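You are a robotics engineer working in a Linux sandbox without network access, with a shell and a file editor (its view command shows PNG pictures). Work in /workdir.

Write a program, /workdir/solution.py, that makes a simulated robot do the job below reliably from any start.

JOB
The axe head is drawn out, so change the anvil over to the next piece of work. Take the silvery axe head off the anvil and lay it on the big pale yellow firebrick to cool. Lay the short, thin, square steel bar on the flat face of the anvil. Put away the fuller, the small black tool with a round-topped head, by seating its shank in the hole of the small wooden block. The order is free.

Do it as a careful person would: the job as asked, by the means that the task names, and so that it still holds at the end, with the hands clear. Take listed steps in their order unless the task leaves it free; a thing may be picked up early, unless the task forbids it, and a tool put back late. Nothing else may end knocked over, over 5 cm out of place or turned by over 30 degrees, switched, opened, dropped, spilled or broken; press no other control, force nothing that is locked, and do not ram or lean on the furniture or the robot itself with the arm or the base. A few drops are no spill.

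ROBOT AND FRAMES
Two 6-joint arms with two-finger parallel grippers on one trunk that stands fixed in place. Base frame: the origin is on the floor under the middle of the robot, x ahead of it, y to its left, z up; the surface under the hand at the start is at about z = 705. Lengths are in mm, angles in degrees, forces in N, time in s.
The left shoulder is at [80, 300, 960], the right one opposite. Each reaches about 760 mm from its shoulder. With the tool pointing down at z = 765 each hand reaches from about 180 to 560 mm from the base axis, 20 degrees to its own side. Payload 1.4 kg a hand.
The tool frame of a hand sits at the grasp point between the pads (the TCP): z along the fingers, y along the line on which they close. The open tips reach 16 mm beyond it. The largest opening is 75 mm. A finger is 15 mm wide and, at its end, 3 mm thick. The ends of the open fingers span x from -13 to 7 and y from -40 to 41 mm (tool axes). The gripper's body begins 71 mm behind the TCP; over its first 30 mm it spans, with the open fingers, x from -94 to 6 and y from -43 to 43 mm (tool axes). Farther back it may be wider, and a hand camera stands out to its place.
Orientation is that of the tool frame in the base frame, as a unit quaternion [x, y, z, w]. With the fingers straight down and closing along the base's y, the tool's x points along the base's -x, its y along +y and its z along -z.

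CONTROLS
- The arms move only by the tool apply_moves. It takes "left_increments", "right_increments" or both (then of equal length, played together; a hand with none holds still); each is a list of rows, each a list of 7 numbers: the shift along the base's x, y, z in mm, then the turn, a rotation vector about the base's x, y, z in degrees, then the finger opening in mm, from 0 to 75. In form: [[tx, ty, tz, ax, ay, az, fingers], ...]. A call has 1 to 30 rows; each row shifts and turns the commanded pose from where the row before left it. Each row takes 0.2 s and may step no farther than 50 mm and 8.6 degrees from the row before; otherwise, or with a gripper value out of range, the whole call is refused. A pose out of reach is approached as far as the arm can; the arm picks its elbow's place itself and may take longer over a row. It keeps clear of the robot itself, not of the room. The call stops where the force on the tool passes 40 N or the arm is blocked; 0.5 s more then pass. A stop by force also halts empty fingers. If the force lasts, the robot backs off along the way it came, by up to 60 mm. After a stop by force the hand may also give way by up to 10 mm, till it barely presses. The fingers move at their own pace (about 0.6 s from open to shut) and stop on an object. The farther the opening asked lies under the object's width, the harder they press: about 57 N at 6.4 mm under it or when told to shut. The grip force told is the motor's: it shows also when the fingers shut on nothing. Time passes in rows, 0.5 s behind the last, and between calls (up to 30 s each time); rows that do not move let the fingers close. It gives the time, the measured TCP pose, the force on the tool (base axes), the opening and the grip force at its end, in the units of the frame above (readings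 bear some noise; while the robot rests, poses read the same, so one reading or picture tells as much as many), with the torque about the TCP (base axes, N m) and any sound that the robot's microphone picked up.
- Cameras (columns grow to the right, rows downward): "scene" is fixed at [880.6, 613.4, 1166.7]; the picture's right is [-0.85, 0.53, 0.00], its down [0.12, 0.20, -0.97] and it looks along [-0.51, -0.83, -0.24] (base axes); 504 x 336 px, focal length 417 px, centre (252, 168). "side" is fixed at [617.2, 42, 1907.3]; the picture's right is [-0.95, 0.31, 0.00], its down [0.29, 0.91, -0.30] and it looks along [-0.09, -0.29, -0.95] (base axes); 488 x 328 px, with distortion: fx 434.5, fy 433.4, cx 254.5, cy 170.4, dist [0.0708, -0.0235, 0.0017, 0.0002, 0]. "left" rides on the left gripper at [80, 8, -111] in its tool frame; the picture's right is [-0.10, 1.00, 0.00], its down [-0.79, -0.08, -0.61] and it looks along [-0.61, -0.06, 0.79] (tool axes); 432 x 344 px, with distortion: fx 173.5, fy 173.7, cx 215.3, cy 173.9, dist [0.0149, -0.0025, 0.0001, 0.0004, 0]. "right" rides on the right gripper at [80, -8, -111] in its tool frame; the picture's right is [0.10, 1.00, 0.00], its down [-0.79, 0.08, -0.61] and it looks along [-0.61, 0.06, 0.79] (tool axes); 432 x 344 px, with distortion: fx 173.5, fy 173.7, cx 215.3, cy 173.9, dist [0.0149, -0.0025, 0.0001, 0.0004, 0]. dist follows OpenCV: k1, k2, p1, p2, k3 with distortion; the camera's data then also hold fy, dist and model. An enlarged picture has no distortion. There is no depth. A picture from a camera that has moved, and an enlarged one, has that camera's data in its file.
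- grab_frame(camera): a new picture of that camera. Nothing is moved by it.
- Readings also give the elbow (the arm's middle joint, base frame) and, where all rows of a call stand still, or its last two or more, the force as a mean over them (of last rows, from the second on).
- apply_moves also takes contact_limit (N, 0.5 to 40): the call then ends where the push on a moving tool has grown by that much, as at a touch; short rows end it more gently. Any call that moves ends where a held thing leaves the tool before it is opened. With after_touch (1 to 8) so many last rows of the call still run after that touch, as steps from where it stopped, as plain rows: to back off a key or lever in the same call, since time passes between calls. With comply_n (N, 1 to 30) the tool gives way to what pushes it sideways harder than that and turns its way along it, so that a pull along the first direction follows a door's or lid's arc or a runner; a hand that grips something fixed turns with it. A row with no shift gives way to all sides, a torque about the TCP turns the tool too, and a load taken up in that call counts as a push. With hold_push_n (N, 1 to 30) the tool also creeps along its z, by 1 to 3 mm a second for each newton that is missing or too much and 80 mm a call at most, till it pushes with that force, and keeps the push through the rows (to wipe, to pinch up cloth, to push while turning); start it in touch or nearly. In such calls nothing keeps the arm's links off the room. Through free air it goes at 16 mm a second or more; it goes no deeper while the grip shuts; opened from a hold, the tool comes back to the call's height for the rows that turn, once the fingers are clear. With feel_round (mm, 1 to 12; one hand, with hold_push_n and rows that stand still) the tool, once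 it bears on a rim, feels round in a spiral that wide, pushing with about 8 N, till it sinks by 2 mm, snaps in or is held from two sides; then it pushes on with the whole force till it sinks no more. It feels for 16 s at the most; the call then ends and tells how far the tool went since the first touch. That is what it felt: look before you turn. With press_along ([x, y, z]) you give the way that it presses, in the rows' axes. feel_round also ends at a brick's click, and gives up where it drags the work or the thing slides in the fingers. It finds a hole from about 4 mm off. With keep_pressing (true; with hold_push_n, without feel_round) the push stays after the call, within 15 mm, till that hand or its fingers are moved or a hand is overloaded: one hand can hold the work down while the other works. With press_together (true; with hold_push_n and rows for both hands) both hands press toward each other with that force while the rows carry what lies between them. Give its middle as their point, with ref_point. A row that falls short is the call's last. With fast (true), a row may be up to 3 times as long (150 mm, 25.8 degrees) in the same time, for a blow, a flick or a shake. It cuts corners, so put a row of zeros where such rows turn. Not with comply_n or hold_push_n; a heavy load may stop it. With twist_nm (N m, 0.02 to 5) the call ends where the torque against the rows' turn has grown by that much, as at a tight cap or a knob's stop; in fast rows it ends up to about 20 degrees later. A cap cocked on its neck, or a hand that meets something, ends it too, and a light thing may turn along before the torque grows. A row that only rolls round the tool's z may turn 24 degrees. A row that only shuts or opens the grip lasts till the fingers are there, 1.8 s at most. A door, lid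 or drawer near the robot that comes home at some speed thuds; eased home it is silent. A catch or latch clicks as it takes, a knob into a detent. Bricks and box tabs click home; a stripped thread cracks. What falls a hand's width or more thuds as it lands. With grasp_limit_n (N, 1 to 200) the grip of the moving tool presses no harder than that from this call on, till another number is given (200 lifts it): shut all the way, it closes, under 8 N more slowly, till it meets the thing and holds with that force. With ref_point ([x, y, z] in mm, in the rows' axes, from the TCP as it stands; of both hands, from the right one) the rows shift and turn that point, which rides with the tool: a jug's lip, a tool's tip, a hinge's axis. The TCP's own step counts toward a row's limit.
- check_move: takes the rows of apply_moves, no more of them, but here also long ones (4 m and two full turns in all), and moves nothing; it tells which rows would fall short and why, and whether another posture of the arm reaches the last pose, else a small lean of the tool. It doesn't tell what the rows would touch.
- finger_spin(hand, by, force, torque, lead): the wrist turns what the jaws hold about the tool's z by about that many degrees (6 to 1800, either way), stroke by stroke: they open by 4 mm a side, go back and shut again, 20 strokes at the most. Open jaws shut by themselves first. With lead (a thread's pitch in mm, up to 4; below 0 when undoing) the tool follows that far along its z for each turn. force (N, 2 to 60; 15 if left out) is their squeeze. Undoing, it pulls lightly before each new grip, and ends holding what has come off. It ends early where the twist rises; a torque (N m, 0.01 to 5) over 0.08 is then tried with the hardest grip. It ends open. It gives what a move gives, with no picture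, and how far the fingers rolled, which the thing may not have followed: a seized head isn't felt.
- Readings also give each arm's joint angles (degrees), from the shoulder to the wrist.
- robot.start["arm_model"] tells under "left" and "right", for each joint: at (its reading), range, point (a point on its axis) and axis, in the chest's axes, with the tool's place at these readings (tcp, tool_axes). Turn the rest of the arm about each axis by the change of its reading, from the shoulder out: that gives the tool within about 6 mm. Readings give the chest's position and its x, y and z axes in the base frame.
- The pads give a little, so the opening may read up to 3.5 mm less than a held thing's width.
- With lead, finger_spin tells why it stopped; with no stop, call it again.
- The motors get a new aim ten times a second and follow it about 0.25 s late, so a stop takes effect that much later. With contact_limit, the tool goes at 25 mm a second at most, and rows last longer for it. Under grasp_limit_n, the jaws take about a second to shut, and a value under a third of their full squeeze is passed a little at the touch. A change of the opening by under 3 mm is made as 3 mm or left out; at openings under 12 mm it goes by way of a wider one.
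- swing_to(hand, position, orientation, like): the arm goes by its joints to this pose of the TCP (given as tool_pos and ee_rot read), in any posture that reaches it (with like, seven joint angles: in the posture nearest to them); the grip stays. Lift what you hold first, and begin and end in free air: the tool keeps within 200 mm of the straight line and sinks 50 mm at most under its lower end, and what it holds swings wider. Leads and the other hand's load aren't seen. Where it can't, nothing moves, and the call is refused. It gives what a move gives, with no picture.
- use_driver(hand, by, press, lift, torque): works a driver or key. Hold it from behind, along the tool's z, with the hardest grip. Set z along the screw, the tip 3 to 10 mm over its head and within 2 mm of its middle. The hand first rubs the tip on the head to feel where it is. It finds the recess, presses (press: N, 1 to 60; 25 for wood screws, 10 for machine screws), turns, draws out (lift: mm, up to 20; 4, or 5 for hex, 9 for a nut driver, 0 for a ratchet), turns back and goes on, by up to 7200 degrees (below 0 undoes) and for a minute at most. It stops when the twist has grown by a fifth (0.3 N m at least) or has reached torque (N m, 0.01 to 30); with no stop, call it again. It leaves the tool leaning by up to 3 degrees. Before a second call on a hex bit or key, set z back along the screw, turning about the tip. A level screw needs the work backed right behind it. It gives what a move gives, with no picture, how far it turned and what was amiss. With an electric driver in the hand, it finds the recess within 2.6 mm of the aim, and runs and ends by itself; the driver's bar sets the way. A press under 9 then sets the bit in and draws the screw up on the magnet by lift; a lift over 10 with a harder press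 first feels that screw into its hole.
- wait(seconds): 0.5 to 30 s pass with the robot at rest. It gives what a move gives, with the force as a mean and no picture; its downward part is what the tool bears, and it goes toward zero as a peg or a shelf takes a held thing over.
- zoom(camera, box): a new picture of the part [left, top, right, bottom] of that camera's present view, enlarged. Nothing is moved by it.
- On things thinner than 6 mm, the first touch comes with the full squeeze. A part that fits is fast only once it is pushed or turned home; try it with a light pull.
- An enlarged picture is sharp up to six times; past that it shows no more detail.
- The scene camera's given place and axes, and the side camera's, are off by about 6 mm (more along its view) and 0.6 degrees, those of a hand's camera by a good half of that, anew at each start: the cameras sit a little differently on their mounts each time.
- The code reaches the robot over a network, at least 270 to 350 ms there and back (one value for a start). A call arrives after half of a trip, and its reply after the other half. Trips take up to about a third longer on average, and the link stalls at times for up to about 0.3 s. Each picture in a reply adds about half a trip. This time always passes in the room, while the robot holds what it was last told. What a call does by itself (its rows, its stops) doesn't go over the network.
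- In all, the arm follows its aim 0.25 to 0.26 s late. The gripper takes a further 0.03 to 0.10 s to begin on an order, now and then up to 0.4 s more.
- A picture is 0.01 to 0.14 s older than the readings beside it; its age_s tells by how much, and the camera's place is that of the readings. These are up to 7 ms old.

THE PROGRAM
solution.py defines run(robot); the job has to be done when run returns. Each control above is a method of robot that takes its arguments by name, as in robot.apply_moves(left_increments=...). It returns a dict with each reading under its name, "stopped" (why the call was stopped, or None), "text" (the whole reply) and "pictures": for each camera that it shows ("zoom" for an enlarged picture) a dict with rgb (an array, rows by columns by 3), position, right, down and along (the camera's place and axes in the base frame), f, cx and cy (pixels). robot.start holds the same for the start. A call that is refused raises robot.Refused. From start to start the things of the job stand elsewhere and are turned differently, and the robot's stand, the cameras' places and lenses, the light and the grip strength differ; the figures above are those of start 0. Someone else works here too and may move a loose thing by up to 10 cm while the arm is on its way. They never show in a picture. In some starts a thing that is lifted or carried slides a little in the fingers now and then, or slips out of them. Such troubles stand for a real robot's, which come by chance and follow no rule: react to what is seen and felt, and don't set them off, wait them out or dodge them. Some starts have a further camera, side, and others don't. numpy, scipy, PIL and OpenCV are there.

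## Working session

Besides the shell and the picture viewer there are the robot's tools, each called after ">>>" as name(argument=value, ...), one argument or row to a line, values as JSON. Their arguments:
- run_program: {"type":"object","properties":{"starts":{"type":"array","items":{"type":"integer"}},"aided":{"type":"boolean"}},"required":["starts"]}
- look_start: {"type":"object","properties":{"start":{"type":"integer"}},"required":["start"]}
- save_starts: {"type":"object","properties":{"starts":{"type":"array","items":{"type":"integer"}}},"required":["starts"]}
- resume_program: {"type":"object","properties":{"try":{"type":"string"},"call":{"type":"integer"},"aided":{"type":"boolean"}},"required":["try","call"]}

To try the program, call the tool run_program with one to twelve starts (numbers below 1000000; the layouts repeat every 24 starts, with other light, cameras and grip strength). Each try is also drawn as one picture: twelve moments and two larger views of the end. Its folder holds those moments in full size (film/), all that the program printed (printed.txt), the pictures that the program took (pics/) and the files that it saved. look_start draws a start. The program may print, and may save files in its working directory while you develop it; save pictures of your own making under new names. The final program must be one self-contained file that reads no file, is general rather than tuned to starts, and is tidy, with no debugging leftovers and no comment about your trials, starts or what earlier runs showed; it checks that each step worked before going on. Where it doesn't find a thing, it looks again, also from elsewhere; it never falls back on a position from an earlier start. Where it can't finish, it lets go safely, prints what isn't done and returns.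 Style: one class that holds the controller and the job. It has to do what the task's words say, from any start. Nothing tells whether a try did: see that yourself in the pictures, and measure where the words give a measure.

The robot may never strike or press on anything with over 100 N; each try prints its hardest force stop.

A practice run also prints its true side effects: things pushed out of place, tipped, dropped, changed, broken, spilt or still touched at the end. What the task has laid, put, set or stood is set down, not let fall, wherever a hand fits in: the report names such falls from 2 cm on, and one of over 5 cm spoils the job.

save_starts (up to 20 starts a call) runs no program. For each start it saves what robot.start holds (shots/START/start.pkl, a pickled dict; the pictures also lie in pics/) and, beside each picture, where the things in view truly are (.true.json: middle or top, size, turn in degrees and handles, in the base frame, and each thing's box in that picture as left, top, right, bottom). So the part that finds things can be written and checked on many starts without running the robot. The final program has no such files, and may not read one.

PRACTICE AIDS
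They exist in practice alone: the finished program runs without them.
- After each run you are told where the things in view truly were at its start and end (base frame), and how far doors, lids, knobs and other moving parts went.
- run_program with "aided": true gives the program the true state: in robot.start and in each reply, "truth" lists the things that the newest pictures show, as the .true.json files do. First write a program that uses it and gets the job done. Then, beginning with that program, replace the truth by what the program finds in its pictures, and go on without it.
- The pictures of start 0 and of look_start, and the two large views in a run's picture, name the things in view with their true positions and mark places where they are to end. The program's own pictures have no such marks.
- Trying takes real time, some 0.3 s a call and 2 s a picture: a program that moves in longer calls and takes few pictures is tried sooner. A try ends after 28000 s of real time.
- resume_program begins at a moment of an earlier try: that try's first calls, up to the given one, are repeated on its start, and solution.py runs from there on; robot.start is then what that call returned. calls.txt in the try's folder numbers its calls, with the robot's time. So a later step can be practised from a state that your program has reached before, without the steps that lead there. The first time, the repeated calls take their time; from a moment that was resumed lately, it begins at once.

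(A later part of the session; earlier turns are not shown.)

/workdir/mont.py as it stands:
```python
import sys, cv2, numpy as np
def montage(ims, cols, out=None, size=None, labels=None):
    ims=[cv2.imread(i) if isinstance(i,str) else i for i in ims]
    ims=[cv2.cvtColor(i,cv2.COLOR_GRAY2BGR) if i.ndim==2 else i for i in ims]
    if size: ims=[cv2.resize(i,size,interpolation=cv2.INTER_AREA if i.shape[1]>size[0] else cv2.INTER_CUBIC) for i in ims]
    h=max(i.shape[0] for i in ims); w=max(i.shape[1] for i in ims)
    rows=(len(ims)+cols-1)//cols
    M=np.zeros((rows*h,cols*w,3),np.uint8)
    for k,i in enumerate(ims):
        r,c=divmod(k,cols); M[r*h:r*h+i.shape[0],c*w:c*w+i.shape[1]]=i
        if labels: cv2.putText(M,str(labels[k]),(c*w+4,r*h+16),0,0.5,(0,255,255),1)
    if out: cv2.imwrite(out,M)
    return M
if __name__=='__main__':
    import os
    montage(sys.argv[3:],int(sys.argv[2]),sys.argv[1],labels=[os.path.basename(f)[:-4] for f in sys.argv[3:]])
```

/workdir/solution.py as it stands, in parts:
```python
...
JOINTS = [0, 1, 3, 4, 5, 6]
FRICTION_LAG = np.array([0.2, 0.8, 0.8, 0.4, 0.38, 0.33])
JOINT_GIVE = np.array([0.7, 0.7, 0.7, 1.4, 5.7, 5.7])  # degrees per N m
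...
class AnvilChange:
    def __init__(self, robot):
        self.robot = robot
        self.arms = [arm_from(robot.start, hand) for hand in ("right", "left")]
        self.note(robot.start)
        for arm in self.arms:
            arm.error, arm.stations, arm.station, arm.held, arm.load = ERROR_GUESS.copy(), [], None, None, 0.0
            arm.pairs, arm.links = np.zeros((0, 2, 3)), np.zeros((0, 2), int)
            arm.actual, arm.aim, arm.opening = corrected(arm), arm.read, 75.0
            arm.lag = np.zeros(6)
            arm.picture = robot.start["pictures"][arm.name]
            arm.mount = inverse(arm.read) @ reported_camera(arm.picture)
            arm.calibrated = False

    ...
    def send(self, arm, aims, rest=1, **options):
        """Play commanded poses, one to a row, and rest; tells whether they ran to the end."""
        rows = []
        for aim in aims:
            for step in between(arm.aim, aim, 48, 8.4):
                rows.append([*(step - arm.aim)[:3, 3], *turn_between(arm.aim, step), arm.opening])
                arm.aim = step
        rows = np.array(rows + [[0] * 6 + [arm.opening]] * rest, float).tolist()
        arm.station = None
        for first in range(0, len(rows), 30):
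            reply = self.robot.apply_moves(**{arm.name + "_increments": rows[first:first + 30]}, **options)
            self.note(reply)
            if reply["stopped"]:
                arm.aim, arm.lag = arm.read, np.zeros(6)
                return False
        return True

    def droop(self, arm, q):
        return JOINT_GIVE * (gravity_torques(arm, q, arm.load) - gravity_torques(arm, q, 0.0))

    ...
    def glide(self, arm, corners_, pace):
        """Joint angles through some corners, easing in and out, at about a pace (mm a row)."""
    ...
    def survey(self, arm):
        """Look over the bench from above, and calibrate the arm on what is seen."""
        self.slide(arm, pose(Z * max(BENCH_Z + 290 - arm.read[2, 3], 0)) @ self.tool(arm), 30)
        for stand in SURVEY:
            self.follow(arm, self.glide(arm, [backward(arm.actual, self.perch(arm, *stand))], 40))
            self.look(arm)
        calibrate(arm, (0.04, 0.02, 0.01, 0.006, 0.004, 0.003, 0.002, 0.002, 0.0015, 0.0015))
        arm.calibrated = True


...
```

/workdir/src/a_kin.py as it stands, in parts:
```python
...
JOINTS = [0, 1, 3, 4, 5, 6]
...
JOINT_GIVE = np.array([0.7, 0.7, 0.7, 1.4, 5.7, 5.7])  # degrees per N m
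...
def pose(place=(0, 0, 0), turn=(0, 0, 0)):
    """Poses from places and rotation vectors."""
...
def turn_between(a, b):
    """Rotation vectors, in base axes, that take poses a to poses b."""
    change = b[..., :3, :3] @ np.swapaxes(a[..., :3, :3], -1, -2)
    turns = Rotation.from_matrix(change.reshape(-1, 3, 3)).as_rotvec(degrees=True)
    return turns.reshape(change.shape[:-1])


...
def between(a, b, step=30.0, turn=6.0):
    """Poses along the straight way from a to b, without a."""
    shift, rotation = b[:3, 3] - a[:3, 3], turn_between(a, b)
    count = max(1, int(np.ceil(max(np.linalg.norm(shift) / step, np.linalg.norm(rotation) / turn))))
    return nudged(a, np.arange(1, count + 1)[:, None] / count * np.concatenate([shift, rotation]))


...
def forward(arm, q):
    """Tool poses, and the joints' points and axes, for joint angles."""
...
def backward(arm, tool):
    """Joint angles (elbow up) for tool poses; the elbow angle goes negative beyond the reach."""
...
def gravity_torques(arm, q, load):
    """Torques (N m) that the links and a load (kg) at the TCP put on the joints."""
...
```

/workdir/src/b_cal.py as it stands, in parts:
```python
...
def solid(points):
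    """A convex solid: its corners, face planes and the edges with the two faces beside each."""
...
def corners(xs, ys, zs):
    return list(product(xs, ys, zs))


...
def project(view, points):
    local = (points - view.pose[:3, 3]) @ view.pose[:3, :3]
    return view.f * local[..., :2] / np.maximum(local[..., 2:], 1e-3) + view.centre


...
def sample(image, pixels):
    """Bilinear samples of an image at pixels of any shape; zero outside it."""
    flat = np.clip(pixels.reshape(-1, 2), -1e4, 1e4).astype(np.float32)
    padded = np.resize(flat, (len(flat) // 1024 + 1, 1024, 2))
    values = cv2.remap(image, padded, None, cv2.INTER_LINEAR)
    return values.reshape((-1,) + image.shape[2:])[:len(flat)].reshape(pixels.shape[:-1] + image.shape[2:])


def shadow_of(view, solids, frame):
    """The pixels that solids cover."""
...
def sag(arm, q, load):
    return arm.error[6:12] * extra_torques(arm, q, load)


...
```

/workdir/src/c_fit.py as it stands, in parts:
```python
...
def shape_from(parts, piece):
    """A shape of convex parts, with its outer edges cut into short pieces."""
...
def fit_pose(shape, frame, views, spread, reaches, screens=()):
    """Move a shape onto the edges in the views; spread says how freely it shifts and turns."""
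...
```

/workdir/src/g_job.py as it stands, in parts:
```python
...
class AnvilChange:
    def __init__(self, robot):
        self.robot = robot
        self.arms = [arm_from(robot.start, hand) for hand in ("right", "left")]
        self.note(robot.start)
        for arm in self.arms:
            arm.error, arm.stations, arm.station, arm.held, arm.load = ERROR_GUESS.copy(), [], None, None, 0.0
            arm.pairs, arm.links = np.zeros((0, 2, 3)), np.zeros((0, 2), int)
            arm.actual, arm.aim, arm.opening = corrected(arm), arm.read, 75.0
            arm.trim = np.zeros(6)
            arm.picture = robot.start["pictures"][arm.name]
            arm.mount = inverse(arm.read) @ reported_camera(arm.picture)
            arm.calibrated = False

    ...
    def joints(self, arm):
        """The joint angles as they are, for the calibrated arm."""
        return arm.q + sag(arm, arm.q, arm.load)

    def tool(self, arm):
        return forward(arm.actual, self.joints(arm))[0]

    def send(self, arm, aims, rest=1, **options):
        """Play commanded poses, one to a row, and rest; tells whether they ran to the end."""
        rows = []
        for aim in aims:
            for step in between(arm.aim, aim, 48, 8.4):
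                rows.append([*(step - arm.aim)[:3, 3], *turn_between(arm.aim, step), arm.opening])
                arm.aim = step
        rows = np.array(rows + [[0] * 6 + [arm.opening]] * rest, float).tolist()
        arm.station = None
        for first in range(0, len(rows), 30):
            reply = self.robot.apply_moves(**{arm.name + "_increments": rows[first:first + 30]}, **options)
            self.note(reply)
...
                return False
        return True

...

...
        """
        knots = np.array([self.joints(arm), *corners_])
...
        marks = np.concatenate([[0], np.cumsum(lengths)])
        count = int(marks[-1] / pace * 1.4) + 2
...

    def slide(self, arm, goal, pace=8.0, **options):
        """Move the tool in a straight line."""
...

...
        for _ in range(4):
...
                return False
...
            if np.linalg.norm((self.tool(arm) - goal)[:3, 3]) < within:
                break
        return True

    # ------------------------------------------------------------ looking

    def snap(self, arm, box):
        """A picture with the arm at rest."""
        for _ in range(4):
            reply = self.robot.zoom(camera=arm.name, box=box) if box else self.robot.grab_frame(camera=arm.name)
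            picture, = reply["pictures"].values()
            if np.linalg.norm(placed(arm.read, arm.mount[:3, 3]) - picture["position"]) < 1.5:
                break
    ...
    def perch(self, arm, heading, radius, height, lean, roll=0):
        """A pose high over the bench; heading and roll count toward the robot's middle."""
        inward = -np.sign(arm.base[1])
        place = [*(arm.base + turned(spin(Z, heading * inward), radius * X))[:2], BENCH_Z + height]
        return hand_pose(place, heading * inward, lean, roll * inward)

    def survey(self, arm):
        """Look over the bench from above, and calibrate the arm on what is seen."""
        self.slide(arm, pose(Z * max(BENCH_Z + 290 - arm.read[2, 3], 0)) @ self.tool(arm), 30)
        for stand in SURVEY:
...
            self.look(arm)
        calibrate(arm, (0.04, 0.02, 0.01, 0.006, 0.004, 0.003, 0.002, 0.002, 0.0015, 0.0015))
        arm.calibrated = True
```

>>> run_program(
  starts=[1,14],
  aided=true,
)

```text
start 1: the program ran to its end; ended at 468 s after 125 calls; force stops 0; side effects: none; picture: runs/010_start1/film.png
truly, at the start (base frame, mm): axe head forging middle [712.0, -335.0, 926.0], turned -169.0 degrees; yellow firebrick middle [495.0, -141.0, 737.0], turned -135.0 degrees; short square bar middle [580.0, -453.0, 711.0], turned -45.0 degrees; anvil face top [682.0, -331.0, 920.0], turned -79.0 degrees; bottom fuller middle [537.0, 85.0, 740.0], turned -90.0 degrees; hole in the wooden block top [460.0, -389.0, 714.0], turned -135.0 degrees; lid middle [385.0, -470.0, 781.0], turned -135.0 degrees; borax tub middle [385.0, -470.0, 744.0], turned -135.0 degrees; cross-pein hammer middle [665.0, 396.0, 721.0], turned -135.0 degrees; oil tin lid middle [477.0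, -598.0, 910.0], turned -135.0 degrees; quench oil tin middle [477.0, -598.0, 800.0], turned -135.0 degrees; ball-pein hammer middle [154.0, -115.0, 717.0], turned -135.0 degrees; forge door middle [166.0, -661.0, 887.0], turned to 0.0 degrees (shut 0.0, open 100.0)
truly, at the end (base frame, mm): axe head forging middle [712.0, -335.0, 926.0], turned -169.0 degrees; yellow firebrick middle [495.0, -141.0, 737.0], turned -135.0 degrees; short square bar middle [580.0, -453.0, 711.0], turned -45.0 degrees; anvil face top [682.0, -331.0, 920.0], turned -79.0 degrees; bottom fuller middle [537.0, 85.0, 740.0], turned -90.0 degrees; hole in the wooden block top [460.0, -389.0, 714.0], turned -135.0 degrees; cross-pein hammer middle [665.0, 396.0, 721.0], turned -135.0 degrees; wire brush middle [884.0, -21.0, 725.0], turned -135.0 degrees; flat file middle [838.0, -4.0, 714.0], turned -135.0 degrees; second axe forging middle [861.0, -175.0, 717.0], turned -133.0 degrees
truly, parts that move: forge door turns from 0 (shut) to 100 (open) degrees: 0 at the start, 0 to 0 on the way, 0 at the end
plain mean [-0.05, -0.05, 0.1, 0.14, 0.04, -0.09] sd [0.22, 0.6, 0.2, 0.44, 0.07, 0.19] [3.7 3.3 7.7 6.8 7.6]
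ramp mean [0.13, 0.07, 0.22, -0.08, 0.03, 0.15] sd [0.07, 0.11, 0.27, 0.18, 0.26, 0.1] [2.7 4.1 1.2 1.7 1.8]
d1 mean [0.11, 0.05, 0.01, 0.04, -0.05, 0.08] sd [0.07, 0.08, 0.14, 0.1, 0.08, 0.14] [0.8 1.6 1.2 1.4 2.1]
d2 mean [0.14, -0.04, 0.05, -0.03, -0.05, 0.13] sd [0.09, 0.08, 0.08, 0.08, 0.11, 0.12] [1.1 1.3 2.1 1.9 1.4]
d2s mean [0.11, 0.08, -0.01, 0.02, -0.0, 0.16] sd [0.04, 0.14, 0.14, 0.1, 0.06, 0.08] [2.6 1.1 1.5 1.3 1. ]
d2l mean [0.16, 0.04, -0.09, 0.1, 0.03, 0.2] sd [0.08, 0.08, 0.12, 0.11, 0.08, 0.01] [1.3 1.3 0.7 1.5 1.9]
d3 mean [0.12, 0.05, 0.13, -0.1, -0.16, 0.13] sd [0.08, 0.09, 0.06, 0.1, 0.17, 0.08] [1.8 2.3 1.3 2.1 2. ]
plain mean [0.04, 0.3, 0.07, 0.05, -0.18, -0.02] sd [0.22, 0.72, 0.24, 0.48, 0.34, 0.41] [ 5.8  6.9  5.7 10.7 10.2]
ramp mean [-0.06, 0.18, 0.02, 0.01, -0.33, 0.01] sd [0.05, 0.3, 0.24, 0.36, 0.18, 0.18] [3.  2.3 9.  1.5 2.1]
d1 mean [-0.16, 0.1, -0.08, -0.03, -0.46, -0.06] sd [0.06, 0.04, 0.18, 0.19, 0.09, 0.13] [2.  1.1 0.7 1.2 1.4]
d2 mean [-0.1, 0.27, -0.09, -0.22, -0.43, 0.03] sd [0.03, 0.11, 0.06, 0.16, 0.05, 0.07] [1.2 2.6 2.4 2.  2.7]
d2s mean [-0.12, 0.39, -0.4, -0.0, -0.34, 0.01] sd [0.06, 0.1, 0.1, 0.17, 0.09, 0.07] [1.9 2.8 1.8 2.5 3. ]
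d2l mean [-0.12, 0.3, -0.34, -0.09, -0.3, 0.04] sd [0.01, 0.1, 0.13, 0.16, 0.15, 0.07] [2.3 2.2 1.9 1.3 2.2]
d3 mean [-0.08, 0.27, -0.28, 0.07, -0.34, -0.01] sd [0.07, 0.05, 0.14, 0.18, 0.12, 0.07] [2.1 1.  1.3 1.1 1.7]

start 14: the program ran to its end; ended at 463 s after 125 calls; force stops 0; side effects: none; picture: runs/010_start14/film.png
truly, at the start (base frame, mm): axe head forging middle [748.0, -370.0, 926.0], turned -169.0 degrees; yellow firebrick middle [530.0, -177.0, 737.0], turned -135.0 degrees; short square bar middle [615.0, -488.0, 711.0], turned -45.0 degrees; anvil face top [717.0, -366.0, 920.0], turned -79.0 degrees; bottom fuller middle [573.0, 49.0, 740.0], turned -90.0 degrees; hole in the wooden block top [495.0, -424.0, 714.0], turned -135.0 degrees; lid middle [421.0, -506.0, 781.0], turned -135.0 degrees; borax tub middle [421.0, -506.0, 744.0], turned -135.0 degrees; cross-pein hammer middle [700.0, 361.0, 721.0], turned -135.0 degrees; ball-pein hammer middle [189.0, -150.0, 717.0], turned -135.0 degrees; oil tin lid middle [513.0, -633.0, 910.0], turned -135.0 degrees; quench oil tin middle [513.0, -633.0, 800.0], turned -135.0 degrees; forge door middle [202.0, -696.0, 887.0], turned to 0.0 degrees (shut 0.0, open 100.0)
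truly, at the end (base frame, mm): axe head forging middle [748.0, -370.0, 926.0], turned -169.0 degrees; yellow firebrick middle [530.0, -177.0, 737.0], turned -135.0 degrees; short square bar middle [615.0, -488.0, 711.0], turned -45.0 degrees; anvil face top [717.0, -366.0, 920.0], turned -79.0 degrees; bottom fuller middle [573.0, 49.0, 740.0], turned -90.0 degrees; hole in the wooden block top [495.0, -424.0, 714.0], turned -135.0 degrees; cross-pein hammer middle [700.0, 361.0, 721.0], turned -135.0 degrees; wire brush middle [919.0, -57.0, 725.0], turned -135.0 degrees; flat file middle [873.0, -39.0, 714.0], turned -135.0 degrees; second axe forging middle [896.0, -210.0, 717.0], turned -133.0 degrees
truly, parts that move: forge door turns from 0 (shut) to 100 (open) degrees: 0 at the start, 0 to 0 on the way, 0 at the end
plain mean [-0.02, -0.03, 0.29, -0.15, 0.23, 0.1] sd [0.16, 0.58, 0.07, 0.26, 0.11, 0.05] [1.3 3.3 6.9 4.7 5.9]
ramp mean [0.15, 0.11, 0.24, 0.05, 0.12, 0.1] sd [0.12, 0.19, 0.35, 0.17, 0.19, 0.25] [3.8 4.4 2.2 2.3 5.4]
d1 mean [0.1, 0.25, 0.04, -0.15, 0.07, 0.1] sd [0.08, 0.08, 0.13, 0.12, 0.1, 0.08] [1.  2.7 1.1 1.4 2.8]
d2 mean [0.06, 0.16, 0.12, -0.2, 0.04, 0.07] sd [0.09, 0.07, 0.09, 0.08, 0.06, 0.09] [0.8 3.1 1.5 1.6 1.6]
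d2s mean [0.1, 0.2, -0.02, -0.23, 0.14, 0.11] sd [0.08, 0.12, 0.09, 0.14, 0.08, 0.08] [1.1 0.7 1.8 2.2 1.3]
d2l mean [0.08, 0.36, 0.02, -0.3, 0.14, 0.07] sd [0.05, 0.12, 0.11, 0.09, 0.08, 0.09] [2.6 2.9 2.4 3.1 1.2]
d3 mean [-0.04, 0.25, 0.04, -0.29, -0.05, 0.04] sd [0.08, 0.11, 0.2, 0.13, 0.09, 0.12] [1.8 2.4 1.6 2.1 1.7]
plain mean [-0.08, 0.25, 0.67, -0.52, -0.11, -0.04] sd [0.1, 0.71, 0.25, 0.32, 0.24, 0.41] [ 3.5  9.   2.4 14.6 10.8]
ramp mean [-0.1, 0.13, 0.1, -0.22, -0.23, -0.09] sd [0.09, 0.13, 0.5, 0.27, 0.21, 0.29] [1.9 3.6 4.5 3.4 4.7]
d1 mean [-0.21, 0.01, 0.36, -0.62, -0.4, -0.26] sd [0.04, 0.15, 0.18, 0.19, 0.06, 0.07] [1.7 2.  1.4 2.  5.2]
d2 mean [-0.2, 0.22, 0.13, -0.55, -0.27, -0.19] sd [0.08, 0.18, 0.19, 0.18, 0.05, 0.19] [3.8 2.7 2.3 4.  3.1]
d2s mean [-0.16, 0.38, -0.26, -0.36, -0.19, -0.15] sd [0.04, 0.27, 0.3, 0.07, 0.03, 0.08] [3.5 4.  4.9 2.2 5.5]
d2l mean [-0.24, 0.47, -0.14, -0.34, -0.36, -0.16] sd [0.08, 0.12, 0.21, 0.18, 0.06, 0.09] [4.  3.  5.5 5.9 1.9]
d3 mean [-0.17, 0.48, -0.22, -0.28, -0.17, -0.08] sd [0.08, 0.16, 0.41, 0.29, 0.08, 0.06] [3.1 2.9 3.1 6.6 2.9]
```

```bash
cd /workdir && python3 - <<'EOF'
s=open('src/g_job.py').read()
i=s.index('    def droop('); j=s.index('    # ------------------------------------------------------------ looking')
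s=s[:i]+'''    def follow(self, arm, corners_, pace, shake=False, **options):
        """Move through joint angles at about a pace (mm a row), easing in and out.

        A small shake that dies away at the end frees the joints from their friction.
        """
        knots = np.array([self.joints(arm), *corners_])
        lengths = np.linalg.norm(np.diff(knots, axis=0) * JOINT_LEVER, axis=1) + 1e-6
        marks = np.concatenate([[0], np.cumsum(lengths)])
        count = int(marks[-1] / pace * 1.4) + 2
        swing = np.concatenate([np.full(count, 1.9), np.linspace(2.3, 0.3, 15), [0]]) if shake else np.zeros(count)
        share = (1 - np.cos(np.pi * np.minimum(np.arange(1, len(swing) + 1) / count, 1))) / 2
        path = np.column_stack([np.interp(share * marks[-1], marks, joint) for joint in knots.T])
        droop = JOINT_GIVE * (gravity_torques(arm, path, arm.load) - gravity_torques(arm, path, 0.0))
        path += arm.trim - droop - sag(arm, path, arm.load) + np.outer(swing * (-1) ** np.arange(len(swing)), FRICTION_LAG)
        return self.send(arm, forward(arm, path)[0], **options)

    def slide(self, arm, goal, pace=8.0, **options):
        """Move the tool in a straight line."""
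        return self.follow(arm, backward(arm.actual, between(self.tool(arm), goal, 10, 3)), pace, **options)

    def settle(self, arm, goal, within):
        """Bring the tool to a pose in free air, trimming the commands by the readings."""
        for _ in range(4):
            if not self.slide(arm, goal, shake=True):
                return False
            arm.trim = arm.trim + 0.8 * np.clip(backward(arm.actual, goal) - self.joints(arm), -3, 3)
            if np.linalg.norm((self.tool(arm) - goal)[:3, 3]) < within:
                break
        return True

'''+s[j:]
s=s.replace('''            if reply["stopped"]:
                arm.aim, arm.lag = arm.read, np.zeros(6)
                return False''','''            if reply["stopped"] or "out of reach" in reply["text"]:
                arm.aim = arm.read
                return False''')
s=s.replace("arm.lag = np.zeros(6)","arm.trim = np.zeros(6)")
s=s.replace("self.follow(arm, self.glide(arm, [backward(arm.actual, self.perch(arm, *stand))], 40))","self.follow(arm, [backward(arm.actual, self.perch(arm, *stand))], 40)")
open('src/g_job.py','w').write(s)
s=open('src/a_kin.py').read()
s=s.replace("FRICTION_LAG = np.array([0.2, 0.8, 0.8, 0.4, 0.38, 0.33])","FRICTION_LAG = np.array([0.22, 0.65, -0.5, 0.45, 0.35, 0.38])  # degrees\nJOINT_LEVER = np.array([9, 9, 7, 5, 5, 4])  # mm per degree")
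open('src/a_kin.py','w').write(s)
EOF
cat > src/d_things.py <<'EOF'


# ---------------------------------------------------------------- the things

def ring(outer, inner, heights):
    """Four convex parts between an outer and an inner quadrilateral."""
    return [solid([(*p, z) for p in (outer[i - 1], outer[i], inner[i - 1], inner[i]) for z in heights]) for i in range(4)]


def rectangle(x, y, middle=(0, 0)):
    return np.array([(-x, -y), (x, -y), (x, y), (-x, y)]) / 2 + middle


def fuller_parts():
    arc = [(11.4 * np.cos(a), 59.4 + 11.4 * np.sin(a)) for a in np.radians([31, 50, 70, 90])]
    head = [(x, side * y, z) for x in (-21.7, 21.7) for side in (-1, 1) for y, z in [(20, 36.4), (20, 47.8)] + arc]
    return [solid(head), solid(corners((-8.85, 8.85), (-8.85, 8.85), (0, 36.4)))]


def axe_parts():
    """Slices from the bit to the poll; the origin is under the waist."""
    bit = corners([-81], [-43], (0.5, 4.5)) + corners([-93], [10], (0.5, 4.5))
    cuts = [bit] + [corners([x], ys, zs) for x, ys, zs in [
        (-60, (-35, 11), (0.5, 8)), (-25, (-20.5, 12), (0.5, 13)), (2, (-12.6, 15.6), (0.5, 17.8)),
        (22, (-15.2, 16.7), (-0.5, 18)), (45, (-21.4, 18.8), (-6, 20.5)), (70, (-20.4, 16.2), (-7.7, 21.4))]]
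    return [solid(a + b) for a, b in zip(cuts, cuts[1:])]


SHAPES = dict(
    brick=shape_from([solid(corners((-115, 115), (-57, 57), (0, 64)))], 14),
    block=shape_from(ring(rectangle(80, 70), rectangle(21, 21), (0, 44)), 7),
    anvil=shape_from(ring([(-187, -39), (89, -33), (89, 37), (-187, 37)], rectangle(21, 20.5, (-94, 2)), (-0.8, 0)), 11),
    bar=shape_from([solid(corners((-85, 85), (-6, 6), (-6, 6)))], 8),
    fuller=shape_from(fuller_parts(), 7),
    axe=shape_from(axe_parts(), 10))
EOF
cat > data.py <<'EOF'
exec(open('ld.py').read())
def load(run):
    arms=pickle.load(open(f'runs/{run}/arms.pkl','rb'))
    for a in arms:
        a.views=[v for s in a.stations for v in s.views]
        for v in a.views: v.tone=np.log(v.rgb.astype(np.float32)+12); v.clear=v.clear.astype(np.float32)
    return arms
def true_frames(T):
    F={}
    def c(n): t=T[n]; return np.array(t.get('centre',t.get('top'))),t['yaw']
    for k,n,f in (('brick','yellow firebrick',lambda p,y:pose(p-[0,0,32],[0,0,y])),('block','hole in the wooden block',lambda p,y:pose(p-[0,0,9],[0,0,y])),
        ('anvil','anvil face',lambda p,y:pose(p,[0,0,y])),('bar','short square bar',lambda p,y:pose(p,[0,0,y])),
        ('fuller','bottom fuller',lambda p,y:pose(p-[0,0,35],[0,0,y+90])),('axe','axe head forging',lambda p,y:pose(p,[0,0,y+180])@pose([10,11,-6]))):
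        if n in T: F[k]=f(*c(n))
    return F
RUNS=[f'009_start{i}' for i in (1,2,6,13,14,15,16,17)]
EOF
cat > c1.py <<'EOF'
exec(open('data.py').read())
ims=[]; ST={}
for run in RUNS:
    R,L=load(run); F=true_frames(R.views[-1].truth); F['fuller']=true_frames(R.views[0].truth)['fuller']; V=[v for v in R.views if v.tag=='survey']
    g=np.stack(np.meshgrid(np.arange(200,650,10.),np.arange(-450,200,10.),[705.]),-1).reshape(-1,3)
    W=[np.median(sample(v.tone,project(v,g))[sample(v.clear,project(v,g))>.9],0) for v in V]; wood=np.median(W,0)
    print(run,'wood',np.exp(wood)-12,'per view L',np.array(W)[:,1]-wood[1],'err',R.error[3:6],R.error[12:15],'pairs',len(R.pairs))
    for k,sh in SHAPES.items():
        r=fit_pose(sh,F[k],[v for v in R.views if v.tag in('survey',k if k!='axe' else 'anvil')],[20,20,4,.1,.1,10],[8,6,4,3,2],[(SHAPES['axe'],F['axe'])] if k=='anvil' else [])
        if k=='axe': F[k]=r.frame
        C=[]
        for v in V:
            m=cv2.erode(shadow_of(v,sh.parts,r.frame),np.ones((3,3)))*(v.clear>.9); C.append(v.tone[m>0]-wood)
        C=np.concatenate(C); C=np.c_[C[:,1],C[:,0]-C[:,1],C[:,2]-C[:,1]]
        ST.setdefault(k,[]).append(np.r_[(r.frame-F[k])[:3,3],turn_between(F[k],r.frame)[2],r.score,np.percentile(C,[20,50,80],axis=0).T.ravel()])
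    ims.append(np.uint8(255*(V[4].rgb[::-1,::-1,::-1]/255.)))
np.set_printoptions(formatter={'float':lambda x:'%5.2f'%x})
for k,a in ST.items(): print(k); print(np.array(a)[:5]); print(' mean',np.mean(a,0)[5:],'sd',np.std(a,0)[6::3])
montage(ims,4,'pics/a.png')
EOF
python3 c1.py
```

```text
009_start1 wood [105.94  88.96  72.21] per view L [-0.22 -0.05  0.   -0.13  0.1   0.12  0.08] err [3.48 0.3  3.88] [-0.1   0.43 -4.35] pairs 1150
009_start2 wood [140.49 115.74  92.71] per view L [-0.16  0.   -0.14 -0.17  0.    0.07  0.02] err [ 0.57 -2.27 -1.3 ] [0.8  0.93 0.8 ] pairs 888
009_start6 wood [99.39 89.75 74.52] per view L [-0.19  0.   -0.01 -0.18  0.15  0.08  0.02] err [ 2.37 -2.67 -0.54] [-0.38  0.92  2.04] pairs 1210
009_start13 wood [140.58 114.7   92.48] per view L [-0.26  0.   -0.01 -0.28  0.04  0.03  0.02] err [-0.53  1.18 -1.84] [-2.52  1.22 -5.47] pairs 813
009_start14 wood [145.65 127.24 112.84] per view L [-0.27  0.05  0.   -0.2   0.02  0.02 -0.02] err [4.01 1.76 1.72] [ 0.82 -0.31  3.41] pairs 1450
009_start15 wood [102.93  86.99  72.44] per view L [-0.26 -0.02  0.   -0.17  0.07  0.1   0.11] err [ 0.25 -1.11 -0.86] [ 1.    0.04 -4.52] pairs 1063
009_start16 wood [95.55 86.87 75.07] per view L [-0.16  0.   -0.   -0.2   0.1   0.01  0.08] err [-0.93 -1.1  -1.89] [-2.27 -0.64 -1.05] pairs 999
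009_start17 wood [124.16  97.28  80.79] per view L [-0.04  0.04 -0.01 -0.16  0.17  0.    0.21] err [5.49 1.28 0.29] [-1.37 -0.34 -2.32] pairs 771
brick
[[-2.04 -0.58 -0.35  0.05  0.77  0.62  0.69  0.75 -0.04 -0.03 -0.01 -0.08 -0.07 -0.07]
 [-2.96  1.09 -4.70  0.65  0.84  0.54  0.63  0.68 -0.12 -0.08 -0.05 -0.06 -0.05 -0.03]
 [-4.28  0.98 -0.76  0.75  0.84  0.59  0.69  0.76 -0.05 -0.03 -0.02 -0.07 -0.06 -0.05]
 [ 0.25  0.20 -5.73 -0.25  0.85  0.57  0.63  0.67 -0.14 -0.11 -0.07 -0.04 -0.01  0.02]
 [ 0.13  0.18  0.01 -0.49  0.80  0.50  0.61  0.65 -0.12 -0.09 -0.05 -0.06 -0.05 -0.02]]
 mean [ 0.58  0.67  0.73 -0.09 -0.06 -0.04 -0.07 -0.05 -0.04] sd [ 0.04  0.03  0.02]
block
[[-2.54 -1.33  1.56  0.33  0.66  0.04  0.28  0.41  0.03  0.04  0.06 -0.15 -0.11 -0.08]
 [-0.50  0.24 -3.89  0.77  0.71 -0.24  0.19  0.33  0.00  0.02  0.07 -0.16 -0.09 -0.06]
 [-1.75  0.58  0.40  0.85  0.69 -0.09  0.26  0.41  0.02  0.03  0.05 -0.13 -0.10 -0.07]
 [-1.62 -0.19 -3.72 -0.18  0.70 -0.05  0.21  0.35  0.02  0.03  0.05 -0.13 -0.09 -0.07]
 [-2.66 -1.21  2.08 -0.43  0.72 -0.26  0.16  0.31  0.01  0.02  0.06 -0.15 -0.10 -0.07]]
 mean [-0.10  0.24  0.38  0.02  0.03  0.06 -0.14 -0.10 -0.07] sd [ 0.05  0.01  0.01]
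anvil
[[-2.51  0.42 -0.40 -0.02  0.72  0.38  0.46  0.58 -0.13 -0.12 -0.10  0.18  0.19  0.21]
 [-2.09  1.54 -5.29  0.24  0.76  0.30  0.40  0.53 -0.16 -0.14 -0.12  0.19  0.20  0.22]
 [-3.96  3.10 -1.09  0.28  0.77  0.37  0.45  0.60 -0.14 -0.12 -0.11  0.19  0.20  0.21]
 [-1.95 -0.05 -5.44 -0.58  0.74  0.35  0.42  0.53 -0.15 -0.12 -0.11  0.20  0.21  0.22]
 [-1.34 -1.72 -0.18 -0.51  0.77  0.28  0.36  0.47 -0.15 -0.14 -0.12  0.19  0.21  0.22]]
 mean [ 0.35  0.44  0.57 -0.14 -0.13 -0.11  0.18  0.20  0.21] sd [ 0.05  0.01  0.01]
bar
[[-1.67 -1.96  0.02 -0.32  0.38 -0.20 -0.07  0.03 -0.17 -0.16 -0.13  0.19  0.22  0.24]
 [ 5.58 -5.01 -3.39  0.45  0.40 -0.35 -0.23 -0.14 -0.19 -0.18 -0.14  0.20  0.23  0.25]
 [-1.62  2.19 -0.05  0.56  0.45 -0.29 -0.10  0.00 -0.17 -0.16 -0.14  0.21  0.23  0.24]
 [-1.80 -0.14  5.11 -0.50  0.42 -0.27 -0.17 -0.05 -0.18 -0.15 -0.09  0.15  0.23  0.25]
 [-2.87 -2.51  1.37 -0.67  0.44 -0.40 -0.22 -0.09 -0.19 -0.17 -0.15  0.21  0.23  0.25]]
 mean [-0.28 -0.15 -0.03 -0.18 -0.16 -0.13  0.19  0.23  0.25] sd [ 0.06  0.01  0.00]
fuller
[[ 0.06  2.40 -1.41 -0.18  0.66 -0.93 -0.74 -0.41 -0.02  0.01  0.07 -0.03  0.04  0.08]
 [-5.03  2.39 -2.71  0.45  0.76 -1.11 -0.84 -0.72 -0.03  0.01  0.06 -0.04  0.03  0.08]
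 [-5.59  3.94 -0.86  0.42  0.72 -0.96 -0.71 -0.44 -0.03  0.00  0.05 -0.02  0.05  0.09]
 [ 3.36  3.37 -6.55 -0.38  0.72 -0.97 -0.73 -0.42 -0.02  0.01  0.07 -0.01  0.05  0.09]
 [ 2.40  1.63 -1.44 -0.35  0.75 -1.06 -0.83 -0.61 -0.04 -0.00  0.05 -0.01  0.05  0.09]]
 mean [-0.97 -0.74 -0.49 -0.03  0.01  0.06 -0.03  0.04  0.08] sd [ 0.07  0.01  0.01]
axe
[[ 0.00  0.00  0.00  0.00  0.64  0.42  0.60  0.72 -0.16 -0.15 -0.15  0.20  0.21  0.21]
 [ 0.00  0.00  0.00  0.00  0.66  0.34  0.50  0.61 -0.17 -0.17 -0.16  0.18  0.21  0.22]
 [ 0.00  0.00  0.00  0.00  0.64  0.49  0.66  0.75 -0.16 -0.15 -0.15  0.20  0.21  0.22]
 [ 0.00  0.00  0.00  0.00  0.64  0.42  0.56  0.66 -0.17 -0.16 -0.15  0.21  0.22  0.23]
 [ 0.00  0.00  0.00  0.00  0.70  0.29  0.47  0.63 -0.18 -0.17 -0.15  0.12  0.21  0.23]]
 mean [ 0.43  0.59  0.71 -0.17 -0.16 -0.15  0.19  0.21  0.22] sd [ 0.08  0.01  0.01]
```

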